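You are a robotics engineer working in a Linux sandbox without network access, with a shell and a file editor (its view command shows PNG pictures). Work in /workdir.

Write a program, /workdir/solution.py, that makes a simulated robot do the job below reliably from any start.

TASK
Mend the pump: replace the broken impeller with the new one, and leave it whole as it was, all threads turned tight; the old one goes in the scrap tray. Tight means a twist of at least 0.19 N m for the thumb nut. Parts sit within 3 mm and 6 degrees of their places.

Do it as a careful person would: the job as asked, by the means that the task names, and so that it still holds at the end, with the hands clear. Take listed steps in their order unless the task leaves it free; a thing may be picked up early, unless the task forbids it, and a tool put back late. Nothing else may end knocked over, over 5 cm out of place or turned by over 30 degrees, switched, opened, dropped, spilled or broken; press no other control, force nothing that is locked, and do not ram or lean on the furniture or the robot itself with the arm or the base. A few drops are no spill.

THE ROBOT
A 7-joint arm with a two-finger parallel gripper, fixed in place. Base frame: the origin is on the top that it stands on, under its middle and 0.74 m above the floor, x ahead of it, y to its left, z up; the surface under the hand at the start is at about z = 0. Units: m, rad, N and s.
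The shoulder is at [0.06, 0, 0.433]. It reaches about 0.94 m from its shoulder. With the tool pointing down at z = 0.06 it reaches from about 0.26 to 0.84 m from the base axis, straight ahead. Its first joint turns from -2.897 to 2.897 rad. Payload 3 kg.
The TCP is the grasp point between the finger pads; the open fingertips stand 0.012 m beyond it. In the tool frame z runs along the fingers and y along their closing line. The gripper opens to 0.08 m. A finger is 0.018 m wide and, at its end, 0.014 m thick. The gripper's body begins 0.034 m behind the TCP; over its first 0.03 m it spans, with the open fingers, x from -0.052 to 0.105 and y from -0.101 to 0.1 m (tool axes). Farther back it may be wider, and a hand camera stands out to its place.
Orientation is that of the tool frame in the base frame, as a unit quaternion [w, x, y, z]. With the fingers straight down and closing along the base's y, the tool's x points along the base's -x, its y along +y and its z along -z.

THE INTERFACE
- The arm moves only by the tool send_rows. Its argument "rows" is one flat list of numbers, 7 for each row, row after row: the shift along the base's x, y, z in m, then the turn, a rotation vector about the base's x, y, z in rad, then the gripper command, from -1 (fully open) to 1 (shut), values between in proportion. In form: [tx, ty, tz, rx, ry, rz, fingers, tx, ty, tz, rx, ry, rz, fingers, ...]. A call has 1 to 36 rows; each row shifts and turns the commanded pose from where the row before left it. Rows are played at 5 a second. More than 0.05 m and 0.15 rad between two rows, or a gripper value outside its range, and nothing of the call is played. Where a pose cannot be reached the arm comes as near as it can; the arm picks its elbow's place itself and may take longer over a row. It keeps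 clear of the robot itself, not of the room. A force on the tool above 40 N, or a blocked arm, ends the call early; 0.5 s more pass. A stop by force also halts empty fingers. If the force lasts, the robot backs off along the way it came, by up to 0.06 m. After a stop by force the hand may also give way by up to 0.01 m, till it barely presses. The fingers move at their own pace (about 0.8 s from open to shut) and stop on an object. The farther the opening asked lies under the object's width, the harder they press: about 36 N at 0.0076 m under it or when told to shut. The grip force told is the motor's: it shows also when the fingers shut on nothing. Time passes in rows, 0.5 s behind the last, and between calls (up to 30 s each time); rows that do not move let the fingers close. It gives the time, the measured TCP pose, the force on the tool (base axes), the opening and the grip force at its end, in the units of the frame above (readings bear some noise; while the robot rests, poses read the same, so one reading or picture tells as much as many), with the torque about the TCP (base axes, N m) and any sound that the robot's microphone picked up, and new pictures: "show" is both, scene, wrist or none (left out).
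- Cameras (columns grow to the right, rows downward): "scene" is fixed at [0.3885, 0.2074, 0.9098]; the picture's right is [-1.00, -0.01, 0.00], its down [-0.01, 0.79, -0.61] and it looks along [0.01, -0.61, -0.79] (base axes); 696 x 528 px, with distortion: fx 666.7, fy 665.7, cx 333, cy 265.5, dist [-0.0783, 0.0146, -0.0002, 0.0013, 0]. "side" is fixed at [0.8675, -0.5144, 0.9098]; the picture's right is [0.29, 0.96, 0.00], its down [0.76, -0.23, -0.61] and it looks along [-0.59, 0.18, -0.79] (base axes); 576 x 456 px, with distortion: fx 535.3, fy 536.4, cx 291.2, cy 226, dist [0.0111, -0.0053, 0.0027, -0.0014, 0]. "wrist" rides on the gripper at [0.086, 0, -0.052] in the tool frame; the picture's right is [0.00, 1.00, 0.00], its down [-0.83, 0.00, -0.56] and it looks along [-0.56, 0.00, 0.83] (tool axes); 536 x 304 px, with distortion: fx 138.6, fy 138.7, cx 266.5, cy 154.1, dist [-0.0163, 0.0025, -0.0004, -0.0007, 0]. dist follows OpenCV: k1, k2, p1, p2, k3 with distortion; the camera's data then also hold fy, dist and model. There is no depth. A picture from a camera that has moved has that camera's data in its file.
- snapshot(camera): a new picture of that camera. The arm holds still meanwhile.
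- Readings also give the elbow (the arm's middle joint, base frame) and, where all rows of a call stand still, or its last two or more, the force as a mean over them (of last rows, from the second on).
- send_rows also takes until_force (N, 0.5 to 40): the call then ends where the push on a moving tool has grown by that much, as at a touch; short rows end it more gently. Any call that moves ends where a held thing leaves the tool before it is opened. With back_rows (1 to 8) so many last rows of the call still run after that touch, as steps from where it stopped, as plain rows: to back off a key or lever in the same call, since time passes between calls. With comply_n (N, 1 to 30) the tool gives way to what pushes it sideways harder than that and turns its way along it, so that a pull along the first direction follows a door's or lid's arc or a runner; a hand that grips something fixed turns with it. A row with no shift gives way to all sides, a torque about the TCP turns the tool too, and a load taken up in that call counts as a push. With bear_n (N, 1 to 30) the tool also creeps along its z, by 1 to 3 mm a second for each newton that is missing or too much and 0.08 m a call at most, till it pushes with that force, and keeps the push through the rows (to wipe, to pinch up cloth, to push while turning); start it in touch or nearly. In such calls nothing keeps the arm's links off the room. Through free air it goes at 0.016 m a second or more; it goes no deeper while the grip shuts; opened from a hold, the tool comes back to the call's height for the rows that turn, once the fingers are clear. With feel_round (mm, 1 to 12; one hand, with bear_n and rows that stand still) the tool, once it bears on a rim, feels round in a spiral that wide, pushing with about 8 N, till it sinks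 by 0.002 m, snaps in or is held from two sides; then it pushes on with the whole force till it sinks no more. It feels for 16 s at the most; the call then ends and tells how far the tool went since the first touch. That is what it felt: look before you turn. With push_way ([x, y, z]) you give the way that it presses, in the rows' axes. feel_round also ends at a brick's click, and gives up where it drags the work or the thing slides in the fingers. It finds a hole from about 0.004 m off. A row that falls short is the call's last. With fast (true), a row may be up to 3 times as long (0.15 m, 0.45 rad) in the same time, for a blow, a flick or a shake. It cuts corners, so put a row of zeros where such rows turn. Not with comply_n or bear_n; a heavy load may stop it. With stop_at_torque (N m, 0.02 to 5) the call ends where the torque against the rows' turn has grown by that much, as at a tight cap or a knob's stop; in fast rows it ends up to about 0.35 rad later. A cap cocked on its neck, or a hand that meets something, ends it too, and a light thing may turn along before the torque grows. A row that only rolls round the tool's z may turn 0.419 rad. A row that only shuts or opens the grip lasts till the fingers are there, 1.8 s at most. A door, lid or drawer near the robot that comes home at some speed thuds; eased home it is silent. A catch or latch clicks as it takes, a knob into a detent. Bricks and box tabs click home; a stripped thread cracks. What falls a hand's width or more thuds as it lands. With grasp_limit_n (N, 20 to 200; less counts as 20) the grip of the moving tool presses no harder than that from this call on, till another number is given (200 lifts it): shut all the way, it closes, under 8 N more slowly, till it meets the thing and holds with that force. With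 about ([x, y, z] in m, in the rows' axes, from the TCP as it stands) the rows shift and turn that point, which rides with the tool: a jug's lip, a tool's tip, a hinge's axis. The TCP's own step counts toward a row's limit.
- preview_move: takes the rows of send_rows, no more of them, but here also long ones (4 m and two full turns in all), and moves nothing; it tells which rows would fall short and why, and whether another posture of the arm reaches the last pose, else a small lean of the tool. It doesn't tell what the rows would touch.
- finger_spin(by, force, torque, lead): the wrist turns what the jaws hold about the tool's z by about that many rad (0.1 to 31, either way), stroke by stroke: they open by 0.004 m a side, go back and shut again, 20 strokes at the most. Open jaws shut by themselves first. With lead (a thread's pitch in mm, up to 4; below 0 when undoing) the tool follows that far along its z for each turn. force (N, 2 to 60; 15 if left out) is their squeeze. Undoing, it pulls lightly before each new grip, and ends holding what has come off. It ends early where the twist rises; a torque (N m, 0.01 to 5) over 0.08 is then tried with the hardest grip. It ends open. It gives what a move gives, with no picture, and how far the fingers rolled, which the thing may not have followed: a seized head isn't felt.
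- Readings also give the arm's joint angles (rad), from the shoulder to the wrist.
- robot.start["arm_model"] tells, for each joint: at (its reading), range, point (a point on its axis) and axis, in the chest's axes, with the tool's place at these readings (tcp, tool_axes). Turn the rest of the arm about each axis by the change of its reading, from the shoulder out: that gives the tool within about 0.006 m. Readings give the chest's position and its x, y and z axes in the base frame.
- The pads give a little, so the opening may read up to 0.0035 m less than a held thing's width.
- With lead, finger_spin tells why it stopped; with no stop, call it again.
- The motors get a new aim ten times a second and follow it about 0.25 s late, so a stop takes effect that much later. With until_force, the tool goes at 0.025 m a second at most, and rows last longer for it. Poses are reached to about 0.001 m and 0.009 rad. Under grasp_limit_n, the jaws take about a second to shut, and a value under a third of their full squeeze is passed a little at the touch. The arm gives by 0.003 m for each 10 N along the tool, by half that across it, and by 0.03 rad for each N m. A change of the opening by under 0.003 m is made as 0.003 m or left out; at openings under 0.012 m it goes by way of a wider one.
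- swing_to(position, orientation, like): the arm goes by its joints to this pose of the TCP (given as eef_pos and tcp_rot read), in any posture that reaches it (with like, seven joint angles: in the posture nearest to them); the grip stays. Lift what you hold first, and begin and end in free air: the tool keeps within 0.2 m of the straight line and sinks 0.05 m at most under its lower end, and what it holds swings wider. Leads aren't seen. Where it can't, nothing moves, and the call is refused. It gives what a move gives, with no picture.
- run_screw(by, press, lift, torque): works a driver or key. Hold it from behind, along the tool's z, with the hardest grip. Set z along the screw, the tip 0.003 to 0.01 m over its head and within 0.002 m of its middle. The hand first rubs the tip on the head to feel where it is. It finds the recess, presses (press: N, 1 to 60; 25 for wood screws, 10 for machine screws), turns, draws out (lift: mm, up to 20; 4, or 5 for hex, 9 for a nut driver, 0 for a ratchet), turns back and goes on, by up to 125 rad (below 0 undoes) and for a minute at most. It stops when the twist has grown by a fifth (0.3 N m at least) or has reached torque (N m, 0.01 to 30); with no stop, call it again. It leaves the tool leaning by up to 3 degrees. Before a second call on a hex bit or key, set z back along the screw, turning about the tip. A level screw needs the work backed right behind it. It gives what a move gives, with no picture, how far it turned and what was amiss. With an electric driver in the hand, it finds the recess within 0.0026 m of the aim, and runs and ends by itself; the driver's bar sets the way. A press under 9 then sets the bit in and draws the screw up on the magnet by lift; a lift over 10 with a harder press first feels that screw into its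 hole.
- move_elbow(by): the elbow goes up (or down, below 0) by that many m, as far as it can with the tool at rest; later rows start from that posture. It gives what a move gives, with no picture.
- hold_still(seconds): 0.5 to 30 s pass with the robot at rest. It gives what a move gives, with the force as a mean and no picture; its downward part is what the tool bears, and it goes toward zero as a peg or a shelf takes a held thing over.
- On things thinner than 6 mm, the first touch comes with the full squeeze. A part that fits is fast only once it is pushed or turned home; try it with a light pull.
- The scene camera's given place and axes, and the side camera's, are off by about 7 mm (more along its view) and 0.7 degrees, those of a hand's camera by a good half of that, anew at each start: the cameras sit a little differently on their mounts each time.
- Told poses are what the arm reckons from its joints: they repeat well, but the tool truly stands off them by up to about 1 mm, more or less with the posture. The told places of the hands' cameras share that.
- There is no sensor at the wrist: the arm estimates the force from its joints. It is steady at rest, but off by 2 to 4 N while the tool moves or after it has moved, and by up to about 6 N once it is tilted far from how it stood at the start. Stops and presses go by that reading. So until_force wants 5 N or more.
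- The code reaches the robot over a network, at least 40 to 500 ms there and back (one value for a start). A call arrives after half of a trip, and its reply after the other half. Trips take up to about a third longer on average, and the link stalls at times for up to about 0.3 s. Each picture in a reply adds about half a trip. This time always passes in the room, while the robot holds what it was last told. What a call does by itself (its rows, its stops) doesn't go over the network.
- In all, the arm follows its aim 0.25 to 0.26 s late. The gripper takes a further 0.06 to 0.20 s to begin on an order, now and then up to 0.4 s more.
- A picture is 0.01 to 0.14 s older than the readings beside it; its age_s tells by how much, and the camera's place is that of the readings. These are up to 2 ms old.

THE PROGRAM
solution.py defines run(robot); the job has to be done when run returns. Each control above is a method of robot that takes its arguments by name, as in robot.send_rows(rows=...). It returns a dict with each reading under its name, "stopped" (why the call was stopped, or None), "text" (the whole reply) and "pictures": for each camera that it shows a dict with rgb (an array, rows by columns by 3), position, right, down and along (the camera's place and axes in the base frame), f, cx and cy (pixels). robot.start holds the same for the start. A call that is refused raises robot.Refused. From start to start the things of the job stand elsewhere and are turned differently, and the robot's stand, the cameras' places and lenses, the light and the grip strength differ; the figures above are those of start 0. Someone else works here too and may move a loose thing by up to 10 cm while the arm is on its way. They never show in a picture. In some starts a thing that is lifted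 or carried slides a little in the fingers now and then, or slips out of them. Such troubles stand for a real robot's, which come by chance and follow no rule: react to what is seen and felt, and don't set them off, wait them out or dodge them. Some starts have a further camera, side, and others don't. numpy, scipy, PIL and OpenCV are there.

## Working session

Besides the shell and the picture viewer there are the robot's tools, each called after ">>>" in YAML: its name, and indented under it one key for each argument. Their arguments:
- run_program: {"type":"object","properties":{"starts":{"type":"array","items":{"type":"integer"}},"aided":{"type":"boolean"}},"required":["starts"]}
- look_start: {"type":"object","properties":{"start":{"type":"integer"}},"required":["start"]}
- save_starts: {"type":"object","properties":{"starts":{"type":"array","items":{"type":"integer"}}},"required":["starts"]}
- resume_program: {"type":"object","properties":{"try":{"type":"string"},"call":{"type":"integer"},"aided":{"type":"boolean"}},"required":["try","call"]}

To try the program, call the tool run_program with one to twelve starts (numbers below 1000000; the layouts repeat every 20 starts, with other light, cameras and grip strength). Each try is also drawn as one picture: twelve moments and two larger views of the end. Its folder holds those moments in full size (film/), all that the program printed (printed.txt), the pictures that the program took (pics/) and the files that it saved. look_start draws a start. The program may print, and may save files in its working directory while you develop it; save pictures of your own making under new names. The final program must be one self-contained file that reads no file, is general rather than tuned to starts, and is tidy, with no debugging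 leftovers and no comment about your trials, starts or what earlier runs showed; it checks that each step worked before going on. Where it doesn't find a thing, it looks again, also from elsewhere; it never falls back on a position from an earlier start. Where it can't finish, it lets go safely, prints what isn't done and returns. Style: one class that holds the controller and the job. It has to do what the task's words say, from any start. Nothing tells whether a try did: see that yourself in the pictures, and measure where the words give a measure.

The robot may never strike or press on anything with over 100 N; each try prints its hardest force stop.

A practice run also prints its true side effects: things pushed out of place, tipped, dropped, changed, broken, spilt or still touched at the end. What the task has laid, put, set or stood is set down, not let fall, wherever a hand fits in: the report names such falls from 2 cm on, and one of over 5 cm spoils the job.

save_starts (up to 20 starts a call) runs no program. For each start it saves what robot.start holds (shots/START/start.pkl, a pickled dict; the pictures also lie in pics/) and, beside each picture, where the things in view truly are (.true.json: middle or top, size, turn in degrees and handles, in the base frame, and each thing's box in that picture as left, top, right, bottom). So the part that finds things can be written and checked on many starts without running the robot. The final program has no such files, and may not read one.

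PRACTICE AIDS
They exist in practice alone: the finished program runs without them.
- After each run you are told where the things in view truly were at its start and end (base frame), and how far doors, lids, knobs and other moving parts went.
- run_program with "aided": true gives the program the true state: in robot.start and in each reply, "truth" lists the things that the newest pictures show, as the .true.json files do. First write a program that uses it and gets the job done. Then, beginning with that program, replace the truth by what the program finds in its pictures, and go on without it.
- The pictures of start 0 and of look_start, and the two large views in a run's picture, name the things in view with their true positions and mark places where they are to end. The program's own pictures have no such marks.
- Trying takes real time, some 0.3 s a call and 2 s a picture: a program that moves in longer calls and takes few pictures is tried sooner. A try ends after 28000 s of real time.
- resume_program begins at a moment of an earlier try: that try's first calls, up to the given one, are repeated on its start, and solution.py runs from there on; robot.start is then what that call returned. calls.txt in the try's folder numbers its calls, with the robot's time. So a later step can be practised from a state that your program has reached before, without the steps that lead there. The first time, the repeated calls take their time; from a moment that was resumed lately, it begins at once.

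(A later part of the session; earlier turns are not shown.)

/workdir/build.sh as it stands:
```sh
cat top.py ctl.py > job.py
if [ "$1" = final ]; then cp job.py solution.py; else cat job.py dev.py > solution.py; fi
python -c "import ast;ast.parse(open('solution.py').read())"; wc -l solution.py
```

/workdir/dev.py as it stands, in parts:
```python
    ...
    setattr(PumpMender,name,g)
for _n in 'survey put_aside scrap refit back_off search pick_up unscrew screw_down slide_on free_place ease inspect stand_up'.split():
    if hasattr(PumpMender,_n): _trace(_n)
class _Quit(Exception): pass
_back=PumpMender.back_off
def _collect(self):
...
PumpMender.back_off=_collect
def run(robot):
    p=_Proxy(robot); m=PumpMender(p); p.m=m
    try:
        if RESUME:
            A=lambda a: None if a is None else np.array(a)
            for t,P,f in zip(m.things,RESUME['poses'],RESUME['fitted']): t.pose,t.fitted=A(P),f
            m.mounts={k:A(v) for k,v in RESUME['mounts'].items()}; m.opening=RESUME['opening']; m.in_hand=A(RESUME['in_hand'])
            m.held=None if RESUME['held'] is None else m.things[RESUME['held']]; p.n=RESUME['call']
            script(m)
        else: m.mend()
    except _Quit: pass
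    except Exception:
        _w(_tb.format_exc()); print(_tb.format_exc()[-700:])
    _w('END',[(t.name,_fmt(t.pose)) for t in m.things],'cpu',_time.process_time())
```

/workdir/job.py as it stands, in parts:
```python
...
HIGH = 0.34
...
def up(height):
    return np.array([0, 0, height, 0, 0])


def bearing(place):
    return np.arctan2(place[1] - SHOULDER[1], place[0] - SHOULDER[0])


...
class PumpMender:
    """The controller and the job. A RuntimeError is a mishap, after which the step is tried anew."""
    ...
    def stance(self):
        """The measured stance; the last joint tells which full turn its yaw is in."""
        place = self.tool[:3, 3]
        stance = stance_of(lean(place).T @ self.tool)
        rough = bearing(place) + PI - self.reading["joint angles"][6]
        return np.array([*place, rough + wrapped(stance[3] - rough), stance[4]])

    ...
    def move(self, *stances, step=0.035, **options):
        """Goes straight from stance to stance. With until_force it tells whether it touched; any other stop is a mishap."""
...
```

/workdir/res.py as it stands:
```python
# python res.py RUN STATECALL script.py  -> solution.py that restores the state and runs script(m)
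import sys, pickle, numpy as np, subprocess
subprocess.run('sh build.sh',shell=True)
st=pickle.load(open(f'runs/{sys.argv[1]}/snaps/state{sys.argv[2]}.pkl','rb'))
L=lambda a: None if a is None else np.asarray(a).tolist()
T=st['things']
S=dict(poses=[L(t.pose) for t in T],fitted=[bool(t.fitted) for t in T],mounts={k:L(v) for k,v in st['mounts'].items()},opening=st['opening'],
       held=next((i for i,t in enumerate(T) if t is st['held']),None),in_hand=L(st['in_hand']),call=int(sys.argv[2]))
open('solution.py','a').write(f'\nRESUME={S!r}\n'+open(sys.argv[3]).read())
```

```bash
cd /workdir; sed -n 1,140p runs/016_start22/log.txt | cut -c1-200
```

```text
> survey 
#1 send1  t=0.8 p=[0.438, -0.2088, 0.3402] y=180 pi=-0 q=[-0.8  2.6 -0.3] F=[0.6, 0.0, -1.8] Tz=0.04 gap=0.0799 
> search pump
#2 snap scene
      settle 16 ['0.43(0.3007,-0.4641,0.0000,135.1)', '0.05(-0.0438,-0.5239,0.0000,-172.9)', '0.04(-0.4502,-0.2268,0.0000,173.0)']
#3 snap wrist
      settle 16 ['0.46(0.3088,-0.4663,0.0000,134.8)', '0.02(0.6506,-0.2791,0.0000,175.6)']
#4 snap side
      settle 16 ['0.40(0.3108,-0.4723,0.0000,134.3)', '0.06(-0.0184,-0.5269,0.0000,135.7)', '0.04(-0.5176,-0.2130,0.0000,13.2)']
#5 send11  t=10.8 p=[0.309, -0.4659, 0.34] y=118 pi=-0 q=[-1.1  2.2 -0.1] F=[1.0, 1.9, -0.6] Tz=0.11 gap=0.0799 
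#6 snap wrist
      settle 16 ['0.54(0.3115,-0.4646,0.0000,134.9)']
#7 snap scene
#8 snap side
#9 snap wrist
#10 send14  t=16.4 p=[0.3116, -0.4647, 0.1495] y=28 pi=0 q=[-0.9  2.2  0.9] F=[-0.2, -0.9, -1.5] Tz=-0.13 gap=0.0799 
#11 snap wrist
#12 send14  t=20.1 p=[0.3123, -0.4641, 0.1494] y=119 pi=-0 q=[-0.6  2.2 -0.5] F=[0.0, 0.3, -2.5] Tz=0.14 gap=0.0799 
#13 snap wrist
#14 send14  t=23.9 p=[0.311, -0.4647, 0.1486] y=209 pi=0 q=[-0.3  2.3 -1.8] F=[1.0, -0.5, -1.7] Tz=-0.02 gap=0.0799 
#15 snap wrist
#16 send14  t=27.7 p=[0.3103, -0.4643, 0.1506] y=298 pi=-0 q=[-0.   2.3 -3.2] F=[0.5, 0.2, -1.1] Tz=-0.03 gap=0.0799 
#17 snap wrist
#18 send14  t=31.5 p=[0.3117, -0.4639, 0.2402] y=208 pi=0 q=[-0.4  2.3 -1.7] F=[-0.7, 1.1, -2.6] Tz=0.0 gap=0.0799 
#19 snap wrist
      fit [-0.6  1.7 -1.3 -2.1  0.4  3.1  0.3  1.2  0.7] 0.66
      settle 16 ['0.44(0.3007,-0.4642,0.0000,135.2)']
      settle 16 ['0.41(0.3108,-0.4723,0.0000,134.4)']
      settle 1 ['0.36(0.1040,-0.6531,0.0000,150.6)', '0.22(0.1153,-0.6595,0.0000,150.6)', '0.16(0.0659,-0.6316,0.0000,150.6)']
> search scrap tray
#20 snap scene
      settle 1 ['0.23(0.3479,0.0309,0.0000,134.8)', '0.08(-0.0013,-0.2112,0.0000,82.3)']
#21 snap wrist
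      settle 1 ['0.24(0.0261,-0.3013,0.0000,124.5)', '0.10(0.2806,0.0958,0.0000,133.8)', '0.08(0.6489,-0.2767,0.0000,146.9)']
#22 snap side
      settle 1 ['0.12(0.0015,-0.2352,0.0000,163.7)', '0.07(0.3635,-0.0124,0.0000,162.3)', '0.04(0.6742,-0.3309,0.0000,100.0)']
#23 send9  t=43.1 p=[0.2731, -0.3963, 0.3405] y=167 pi=-0 q=[-0.4  2.5 -0.8] F=[0.4, -0.7, -0.7] Tz=-0.04 gap=0.0799 
#24 snap scene
      settle 1 ['0.46(0.0029,-0.2758,0.0000,124.3)', '0.23(0.3475,0.0313,0.0000,134.8)']
#25 snap wrist
      settle 1 ['0.10(0.6451,-0.2679,0.0000,128.6)', '0.04(0.4599,-0.1107,0.0000,-0.9)']
#26 snap side
      settle 1 ['0.40(0.0019,-0.2717,0.0000,123.7)', '0.07(0.3626,-0.0126,0.0000,161.7)', '0.04(0.6704,-0.3148,0.0000,102.2)']
> search new impeller
#27 snap scene
      settle 5 ['0.51(0.2161,-0.3174,0.0000,36.0)', '0.14(0.3014,-0.6917,0.0000,79.9)', '0.10(-0.2359,-0.1690,0.0000,78.9)']
#28 snap wrist
      settle 5 ['0.51(0.2172,-0.3164,0.0000,34.3)', '0.23(0.3203,-0.8097,0.0000,49.7)', '0.22(0.3118,-0.7003,0.0000,50.4)']
#29 snap side
      settle 5 ['0.47(0.2171,-0.3149,0.0000,34.4)', '0.14(-0.4294,-0.4593,0.0000,4.6)', '0.13(-0.3903,-0.5144,0.0000,55.1)']
> put_aside thumb nut
#30 send7  t=52.8 p=[0.2727, -0.4282, 0.1592] y=165 pi=-0 q=[-0.3  2.4 -1.1] F=[0.7, 1.1, -2.2] Tz=0.12 gap=0.04 
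#31 send1  t=53.6 p=[0.2731, -0.4282, 0.1434] y=165 pi=0 q=[-0.3  2.4 -1.1] F=[0.3, 2.0, -1.4] Tz=-0.14 gap=0.04 
#32 send10 {'until_force': 6} t=56.3 p=[0.2728, -0.4276, 0.1147] y=165 pi=-0 q=[-0.2  2.4 -1.1] F=[0.7, 0.5, -0.4] Tz=0.03 gap=0.04 
> unscrew thumb nut
#33 send7  t=58.4 p=[0.2726, -0.4279, 0.1143] y=16 pi=-0 q=[-0.6  2.3  1.1] F=[0.4, 0.3, -2.7] Tz=0.16 gap=0.04 
#34 send1  t=59.2 p=[0.2726, -0.4276, 0.1146] y=17 pi=0 q=[-0.6  2.3  1.1] F=[0.2, 0.9, -2.9] Tz=0.21 gap=0.04 
#35 send1  t=60.3 p=[0.2731, -0.4285, 0.115] y=17 pi=0 q=[-0.6  2.3  1.1] F=[0.6, -1.9, -3.3] Tz=0.19 gap=0.0248 
#36 send12  t=63.3 p=[0.2729, -0.4288, 0.1154] y=299 pi=0 q=[ 0.2  2.4 -2.9] F=[-0.2, -2.3, -0.3] Tz=0.03 gap=0.0248 
#37 send1  t=64.2 p=[0.2729, -0.4288, 0.1154] y=299 pi=0 q=[ 0.2  2.4 -2.9] F=[-0.4, -2.5, -0.1] Tz=0.06 gap=0.0248 
> ease thumb nut
#38 send1  t=65.3 p=[0.273, -0.4279, 0.1153] y=298 pi=0 q=[ 0.2  2.4 -2.9] F=[0.4, 0.5, -1.4] Tz=0.06 gap=0.0349 
      = 0.0
#39 send12  t=68.3 p=[0.2728, -0.4281, 0.1151] y=16 pi=0 q=[-0.7  2.3  1.1] F=[-0.2, 0.2, -1.7] Tz=0.05 gap=0.0349 
#40 send1  t=69.2 p=[0.2727, -0.4278, 0.1153] y=16 pi=-0 q=[-0.6  2.3  1.1] F=[-0.3, -0.7, -1.8] Tz=-0.02 gap=0.0349 
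#41 send1  t=70.4 p=[0.2728, -0.4287, 0.1153] y=16 pi=0 q=[-0.6  2.3  1.1] F=[0.9, -3.1, -1.8] Tz=-0.04 gap=0.0245 
#42 send12  t=73.5 p=[0.2727, -0.4287, 0.1161] y=298 pi=0 q=[ 0.2  2.4 -2.9] F=[1.0, -3.3, -0.7] Tz=0.05 gap=0.0245 
#43 send1  t=74.3 p=[0.2727, -0.4287, 0.1161] y=298 pi=0 q=[ 0.2  2.4 -2.9] F=[0.9, -2.8, -1.1] Tz=-0.03 gap=0.0245 
> ease thumb nut
#44 send1  t=75.4 p=[0.2725, -0.4274, 0.115] y=298 pi=-0 q=[ 0.2  2.4 -2.9] F=[0.9, 0.2, -0.6] Tz=0.05 gap=0.0356 
      = 0.08
#45 send12  t=78.5 p=[0.273, -0.4275, 0.1154] y=16 pi=0 q=[-0.7  2.3  1.1] F=[1.1, -0.2, -2.5] Tz=0.0 gap=0.0356 
#46 send1  t=79.3 p=[0.2721, -0.4285, 0.116] y=16 pi=0 q=[-0.7  2.3  1. ] F=[0.8, 0.2, -2.5] Tz=0.08 gap=0.0356 
#47 send1  t=80.4 p=[0.2719, -0.4288, 0.1158] y=16 pi=0 q=[-0.7  2.3  1. ] F=[1.2, -1.7, -2.6] Tz=0.08 gap=0.0245 
#48 send12  t=83.4 p=[0.2722, -0.4281, 0.1164] y=298 pi=0 q=[ 0.2  2.4 -2.9] F=[1.0, -1.1, -0.7] Tz=-0.09 gap=0.0245 
#49 send1  t=84.3 p=[0.2723, -0.4281, 0.1164] y=298 pi=0 q=[ 0.2  2.4 -2.9] F=[0.6, -1.3, -0.7] Tz=-0.06 gap=0.0245 
> ease thumb nut
#50 send1  t=85.3 p=[0.2725, -0.428, 0.1156] y=298 pi=0 q=[ 0.2  2.4 -2.9] F=[0.6, -1.1, -0.7] Tz=-0.07 gap=0.0346 
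      = 0.01
#51 send12  t=88.4 p=[0.2721, -0.4279, 0.1157] y=16 pi=-0 q=[-0.7  2.3  1.1] F=[1.4, -0.9, -1.1] Tz=0.09 gap=0.0346 
#52 send1  t=89.3 p=[0.2724, -0.429, 0.1167] y=16 pi=0 q=[-0.7  2.3  1. ] F=[1.5, -1.4, -1.6] Tz=0.18 gap=0.0346 
#53 send1  t=90.5 p=[0.2724, -0.4287, 0.1167] y=16 pi=0 q=[-0.7  2.3  1. ] F=[1.4, -0.4, -1.3] Tz=0.16 gap=0.0248 
#54 send12  t=93.6 p=[0.2726, -0.4283, 0.1174] y=298 pi=0 q=[ 0.2  2.4 -3. ] F=[-3.1, 0.9, -1.5] Tz=0.14 gap=0.0248 
#55 send1  t=94.4 p=[0.2726, -0.4283, 0.1174] y=298 pi=0 q=[ 0.2  2.4 -2.9] F=[-1.9, 1.1, -1.2] Tz=0.14 gap=0.0248 
> ease thumb nut
#56 send1  t=95.5 p=[0.2727, -0.4283, 0.1174] y=298 pi=0 q=[ 0.2  2.4 -2.9] F=[-0.8, 1.0, -1.5] Tz=0.13 gap=0.0349 
      = 0.01
#57 send12  t=98.7 p=[0.2733, -0.4286, 0.1171] y=16 pi=0 q=[-0.7  2.3  1.1] F=[-0.1, -0.5, -2.9] Tz=0.02 gap=0.0349 
#58 send1  t=99.5 p=[0.272, -0.4279, 0.1169] y=16 pi=0 q=[-0.7  2.3  1.1] F=[0.3, -0.8, -3.1] Tz=0.07 gap=0.0349 
#59 send1  t=100.8 p=[0.2724, -0.4289, 0.1172] y=16 pi=0 q=[-0.7  2.3  1. ] F=[0.7, -3.1, -2.7] Tz=0.11 gap=0.0245 
#60 send12  t=103.8 p=[0.2725, -0.4282, 0.1182] y=298 pi=0 q=[ 0.2  2.4 -2.9] F=[1.2, 0.1, -1.0] Tz=-0.06 gap=0.0245 
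#61 send1  t=104.7 p=[0.2725, -0.4282, 0.1182] y=298 pi=0 q=[ 0.2  2.4 -2.9] F=[0.8, 0.0, -1.0] Tz=-0.06 gap=0.0245 
> ease thumb nut
#62 send1  t=105.7 p=[0.2723, -0.4273, 0.1183] y=298 pi=0 q=[ 0.2  2.4 -3. ] F=[1.1, -0.3, -1.1] Tz=-0.04 gap=0.0353 
      = 0.02
#63 send12  t=108.8 p=[0.2721, -0.4273, 0.1173] y=16 pi=0 q=[-0.7  2.3  1.1] F=[1.0, -0.2, -1.5] Tz=-0.02 gap=0.0353 
#64 send1  t=109.7 p=[0.2722, -0.4286, 0.1185] y=16 pi=0 q=[-0.7  2.3  1. ] F=[0.0, 0.2, -1.8] Tz=0.0 gap=0.0353 
#65 send1  t=110.7 p=[0.2722, -0.4289, 0.1185] y=16 pi=0 q=[-0.7  2.3  1. ] F=[0.6, -1.1, -1.9] Tz=-0.02 gap=0.0248 
#66 send12  t=113.8 p=[0.2726, -0.4281, 0.1193] y=298 pi=0 q=[ 0.2  2.4 -3. ] F=[-1.1, 1.0, 0.7] Tz=0.07 gap=0.0248 
#67 send1  t=114.6 p=[0.2726, -0.4281, 0.1193] y=298 pi=0 q=[ 0.2  2.4 -3. ] F=[-0.7, 1.2, 1.3] Tz=0.09 gap=0.0248 
> ease thumb nut
#68 send1  t=115.7 p=[0.2725, -0.4282, 0.1181] y=298 pi=0 q=[ 0.2  2.4 -3. ] F=[0.6, -0.5, -1.1] Tz=0.09 gap=0.0349 
      = 0.0
#69 send12  t=118.8 p=[0.2727, -0.4286, 0.1192] y=16 pi=-0 q=[-0.7  2.3  1. ] F=[-0.3, -1.5, -2.5] Tz=0.07 gap=0.0349 
#70 send1  t=119.6 p=[0.2722, -0.4277, 0.1192] y=16 pi=0 q=[-0.7  2.3  1. ] F=[-0.8, -2.0, -2.2] Tz=0.05 gap=0.0349 
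#71 send1  t=120.7 p=[0.2724, -0.4289, 0.1194] y=17 pi=0 q=[-0.7  2.3  1. ] F=[-0.2, -3.9, -1.9] Tz=0.04 gap=0.0245 
#72 send12  t=123.7 p=[0.2727, -0.4283, 0.1198] y=298 pi=-0 q=[ 0.2  2.4 -3. ] F=[-1.2, 0.4, 0.8] Tz=0.17 gap=0.0245 
#73 send1  t=124.6 p=[0.2727, -0.4283, 0.1198] y=298 pi=-0 q=[ 0.2  2.4 -3. ] F=[-1.4, 0.1, 0.3] Tz=0.18 gap=0.0245 
> ease thumb nut
#74 send1  t=125.6 p=[0.2729, -0.4283, 0.1189] y=298 pi=0 q=[ 0.2  2.4 -3. ] F=[1.0, 0.9, -1.8] Tz=0.12 gap=0.0346 
      = 0.06
#75 send12  t=128.7 p=[0.2726, -0.4279, 0.1189] y=16 pi=0 q=[-0.7  2.3  1. ] F=[0.5, 0.0, -1.1] Tz=0.07 gap=0.0346 
#76 send1  t=129.6 p=[0.2729, -0.4282, 0.1194] y=16 pi=0 q=[-0.7  2.3  1. ] F=[1.3, 0.3, -1.5] Tz=0.02 gap=0.0346 
#77 send1  t=130.6 p=[0.2728, -0.4285, 0.1195] y=16 pi=0 q=[-0.7  2.3  1. ] F=[2.0, -2.2, -1.7] Tz=-0.02 gap=0.0245 
#78 send12  t=133.7 p=[0.2727, -0.4281, 0.12] y=298 pi=0 q=[ 0.2  2.4 -3. ] F=[1.0, -0.9, -0.8] Tz=-0.07 gap=0.0245 
#79 send4 {'until_force': 8} t=135.1 p=[0.2728, -0.4281, 0.1253] y=298 pi=0 q=[ 0.2  2.4 -3. ] F=[0.2, -0.7, -2.6] Tz=-0.02 gap=0.0245 
#80 send3 {'until_force': 15} t=136.4 p=[0.2724, -0.4278, 0.1378] y=298 pi=0 q=[ 0.2  2.4 -3. ] F=[-0.4, -0.9, -2.1] Tz=-0.17 gap=0.0245 
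#81 snap wrist
      true in hand [-0.  0. 23.] tilt 0
      fit [ 0.5 -0.  -0.2  0.7  0. ] 0.74
> free_place thumb nut
#82 snap scene
      true in hand [ 0. -0. 23.] tilt 0
#83 snap wrist
      true in hand [ 0. -0. 24.] tilt 0
#84 snap side
      true in hand [ 0. -0. 23.] tilt 0
      = [ 0.451 -0.386  0.   ]
#85 send18  t=142.5 p=[0.452, -0.3862, 0.0676] y=242 pi=0 q=[ 0.   2.1 -1.8] F=[1.1, -0.9, -1.4] Tz=0.03 gap=0.0245 
#86 send1  t=143.5 p=[0.4504, -0.3858, 0.0596] y=241 pi=0 q=[ 0.   2.1 -1.8] F=[0.9, -0.2, -1.0] Tz=0.03 gap=0.0245 
#87 send7 {'until_force': 6} t=145.3 p=[0.4509, -0.3858, 0.0494] y=241 pi=0 q=[ 0.   2.1 -1.8] F=[0.8, -1.1, 0.6] Tz=0.14 gap=0.0245 stopped in row 6: the force on the tool changed by as much as was a
#88 send4 {'until_force': 6} t=146.5 p=[0.4509, -0.3858, 0.0493] y=241 pi=0 q=[ 0.   2.1 -1.8] F=[0.6, -0.5, 0.4] Tz=0.15 gap=0.0245 stopped in row 3: the force on the tool changed by as much as was a
#89 send1  t=147.6 p=[0.4509, -0.3858, 0.0493] y=242 pi=0 q=[ 0.   2.1 -1.8] F=[0.2, -0.7, 0.0] Tz=0.17 gap=0.0414 
#90 send3  t=148.8 p=[0.4506, -0.3862, 0.0938] y=242 pi=0 q=[ 0.   2.2 -1.8] F=[0.6, -1.2, -3.5] Tz=-0.11 gap=0.0414 
#91 snap wrist
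      settle 2 ['0.65(0.4508,-0.3852,0.0000,0.0)']
> put_aside thumb nut
#92 send14  t=152.8 p=[0.3491, -0.5044, 0.1599] y=165 pi=0 q=[-0.2  2.1 -0.9] F=[1.2, 0.4, -0.6] Tz=-0.1 gap=0.0414 
#93 send1  t=153.6 p=[0.3481, -0.5051, 0.1436] y=165 pi=0 q=[-0.2  2.1 -1. ] F=[0.7, 0.4, -0.5] Tz=0.03 gap=0.0414 
#94 send10 {'until_force': 6} t=156.3 p=[0.3489, -0.5046, 0.1136] y=165 pi=0 q=[-0.2  2.1 -1. ] F=[0.0, 0.6, -1.1] Tz=-0.15 gap=0.0414 
```

```bash
cd /workdir; grep -rl -i "preview" --include=*.txt --include=*.py . | head; grep -rh -i -A3 "preview\|would" --include=printed.txt runs | cut -c1-400 | head -30; ls runs/016_start22 runs/016_start22/film | head -40
```

```text
runs/016_start22:
calls.txt
film
film.png
log.txt
pics
printed.txt
snaps
solution.py

runs/016_start22/film:
00_0s.png
01_20s.png
02_58s.png
03_84s.png
04_111s.png
05_154s.png
06_194s.png
07_261s.png
08_323s.png
09_400s.png
10_555s.png
11_595s.png
```

```bash
cd /workdir; python - <<'E'
import re
s=open('dev.py').read()
a=s.index('_back=PumpMender.back_off'); b=s.index('def run(robot):')
s=s[:a]+s[b:]
s=s.replace("for _n in 'survey put_aside scrap refit back_off search pick_up unscrew screw_down slide_on free_place ease inspect stand_up'.split():",
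 "for _n in 'survey put_aside scrap refit back_off search pick_up unscrew screw_down slide_on put_down ease inspect set_right hunt examine confirm untwist'.split():")
open('dev.py','w').write(s)
E
cat > s3.py <<'E'
def script(m):
    r=m.robot.r
    print(m.reading['joint angles'], m.stance.round(2))
    a=r.preview_move(rows=[0,0,.1,0,0,0,-1]); print({k:v for k,v in a.items() if k!='pictures'})
    a=r.preview_move(rows=[0,0,.1,0,0,0,-1, 1.0,0,0,0,0,0,-1, -1.,0,0,0,0,0,-1]); print({k:v for k,v in a.items() if k!='pictures'})
    m.move(m.stance+up(HIGH-m.stance[2]))
    q=m.reading['joint angles']; print(q,m.stance.round(2))
    t=m.reading['time_s']
    m.reading=m.robot.swing_to(position=m.reading['eef_pos'],orientation=m.reading['tcp_rot'],like=[float(bearing(m.stance)),0,0,2.4,0,.8,q[6]])
    print(m.reading['time_s']-t,m.reading['joint angles'],m.stance.round(2),m.reading['stopped'],m.reading['text'][:150])
E
python res.py 018_start21 301 s3.py
```

```text
952 solution.py
```

>>> resume_program:
  try: "runs/018_start21"
  call: 301
  aided: true

```text
start 21: the program ran to its end; ended at 501 s after 4 calls; force stops 0; side effects: dp worn was dropped, not set down; picture: runs/019_start21/film.png
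truly, at the start (base frame, m): new impeller middle [0.387, 0.311, 0.013], turned 56.0 degrees; pump housing middle [0.563, 0.286, 0.09], turned -135.0 degrees; thumb nut middle [0.611, 0.314, 0.091], turned -135.0 degrees; thumb nut middle [0.535, 0.238, 0.091], turned -135.0 degrees; scrap top [0.425, 0.121, 0.004], turned -122.0 degrees
truly, at the end (base frame, m): new impeller middle [0.618, 0.349, 0.027], turned 13.0 degrees; pump housing middle [0.584, 0.52, 0.03], turned 175.0 degrees; thumb nut middle [0.443, 0.453, 0.011], turned -119.0 degrees; thumb nut middle [0.434, 0.481, 0.011], turned 63.0 degrees; broken impeller middle [0.433, 0.392, 0.012], turned -165.0 degrees; scrap top [0.425, 0.121, 0.004], turned -122.0 degrees; scrap tray middle [0.425, 0.121, 0.013], turned -122.0 degrees
18, 0.349, 0.027], 'size': [0.04, 0.04, 0.025], 'yaw': 13.0, 'tilt': 0, 'foot_top_z': [0.014, 0.039]}, {'name': 'pump housing', 'centre': [0.584, 0.52, 0.03], 'size': [0.132, 0.086, 0.06], 'yaw': 175.0, 'tilt': 0, 'foot_top_z': [0.0, 0.06]}, {'name': 'thumb nut', 'centre': [0.443, 0.453, 0.011], 'size': [0.026, 0.026, 0.05], 'yaw': -119.0, 'tilt': 84, 'foot_top_z': [-0.007, 0.03]}, {'name': 'thumb nut', 'centre': [0.434, 0.481, 0.011], 'size': [0.026, 0.026, 0.05], 'yaw': 63.0, 'tilt': 84, 'foot_top_z': [-0.007, 0.03]}, {'name': 'broken impeller', 'centre': [0.433, 0.392, 0.012], 'size': [0.04, 0.04, 0.025], 'yaw': -165.0, 'tilt': 117, 'foot_top_z': [-0.017, 0.041]}, {'name': 'scrap', 'top': [0.425, 0.121, 0.004], 'size': [0.116, 0.086], 'yaw': -122.0}, {'name': 'scrap tray', 'centre': [0.425, 0.121, 0.013], 'size': [0.13, 0.1, 0.025], 'yaw': -122.0, 'tilt': 0, 'foot_top_z': [0.0, 0.025]}]}
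{'stopped': None, 'text': 'would fall short: row 2, 3 (row 2: the arm is stretched; short by 0.671 m and 0.0 rad; another posture of the arm reaches the last pose)', 'would fall short': 'row 2, 3 (row 2: the arm is stretched; short by 0.671 m and 0.0 rad; another posture of the arm reaches the last pose)', 'truth': [{'name': 'new impeller', 'centre': [0.618, 0.349, 0.027], 'size': [0.04, 0.04, 0.025], 'yaw': 13.0, 'tilt': 0, 'foot_top_z': [0.014, 0.039]}, {'name': 'pump housing', 'centre': [0.584, 0.52, 0.03], 'size': [0.132, 0.086, 0.06], 'yaw': 175.0, 'tilt': 0, 'foot_top_z': [0.0, 0.06]}, {'name': 'thumb nut', 'centre': [0.443, 0.453, 0.011], 'size': [0.026, 0.026, 0.05], 'yaw': -119.0, 'tilt': 84, 'foot_top_z': [-0.007, 0.03]}, {'name': 'thumb nut', 'centre': [0.434, 0.481, 0.011], 'size': [0.026, 0.026, 0.05], 'yaw': 63.0, 'tilt': 84, 'foot_top_z': [-0.007, 0.03]}, {'name': 'broken impeller', 'centre': [0.433, 0.392, 0.012], 'size': [0.04, 0.04, 0.025], 'yaw': -165.0, 'tilt': 117, 'foot_top_z': [-0.017, 0.041]}, {'name': 'scrap', 'top': [0.425, 0.121, 0.004], 'size': [0.116, 0.086], 'yaw': -122.0}, {'name': 'scrap tray', 'centre': [0.425, 0.121, 0.013], 'size': [0.13, 0.1, 0.025], 'yaw': -122.0, 'tilt': 0, 'foot_top_z': [0.0, 0.025]}]}
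[-0.979, -1.229, 1.454, 2.103, 1.211, 1.494, -3.513] [ 0.43  0.39  0.34  6.71 -0.  ]
5.099999999999966 [1.37, 0.106, -0.565, 2.206, 0.07, 0.85, -2.808] [0.43 0.39 0.34 6.71 0.  ] None time_s: 500.7
eef_pos: [0.4327, 0.3913, 0.3399]
tcp_rot: [0.003, 0.977, 0.211, 0.001]
wrist_force: [0.0, -1.4, 1.6]
wrist_torque: [0.12, -0.08, -0.06]
```

```bash
cd /workdir; cut -c1-250 runs/019_start21/printed.txt; cat runs/019_start21/log.txt | cut -c1-250; wc -l ctl.py top.py
```

```text
[-1.124, -1.447, 1.955, 2.053, 1.642, 1.178, -3.594] [ 0.43  0.39  0.08  6.71 -0.  ]
{'stopped': None, 'text': 'every row is in reach', 'every row is in reach': '', 'truth': [{'name': 'new impeller', 'centre': [0.618, 0.349, 0.027], 'size': [0.04, 0.04, 0.025], 'yaw': 13.0, 'tilt': 0, 'foot_top_z': [0.014, 0.039]}, {'name': 'pump hou
{'stopped': None, 'text': 'would fall short: row 2, 3 (row 2: the arm is stretched; short by 0.671 m and 0.0 rad; another posture of the arm reaches the last pose)', 'would fall short': 'row 2, 3 (row 2: the arm is stretched; short by 0.671 m and 0.0
[-0.979, -1.229, 1.454, 2.103, 1.211, 1.494, -3.513] [ 0.43  0.39  0.34  6.71 -0.  ]
5.099999999999966 [1.37, 0.106, -0.565, 2.206, 0.07, 0.85, -2.808] [0.43 0.39 0.34 6.71 0.  ] None time_s: 500.7
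eef_pos: [0.4327, 0.3913, 0.3399]
tcp_rot: [0.003, 0.977, 0.211, 0.001]
wrist_force: [0.0, -1.4, 1.6]
wrist_torque: [0.12, -0.08, -0.06]
#302 send8  t=495.6 p=[0.4323, 0.3912, 0.3401] y=384 pi=-0 q=[ 1.5  2.1 -3.5] F=[-0.1, -0.2, 0.0] Tz=-0.19 gap=0.0797 
#303 swin0 {'position': [0.4323, 0.3912, 0.3401], 'orientation': [0.004, 0.977, 0.211, 0.0], 'like': [0.810147529339017, 0, 0, 2.4, 0, 0.8, -3.513]} t=500.7 p=[0.4327, 0.3913, 0.3399] y=384 pi=0 q=[-0.6  2.2 -2.8] F=[0.0, -1.4, 1.6] Tz=-0.06 gap=0.07
END [('pump', '(0.5725,0.2746,0.0000,-134.9)'), ('scrap tray', '(0.4243,0.1186,0.0000,57.7)'), ('leaflet', '(0.6828,0.0106,0.0000,-138.7)'), ('thumb nut', '(0.4340,0.4800,0.0000,0.0)'), ('thumb nut', '(0.4430,0.4530,0.0000,0.0)'), ('housing', '(0.582
  500 ctl.py
  383 top.py
  883 total
```

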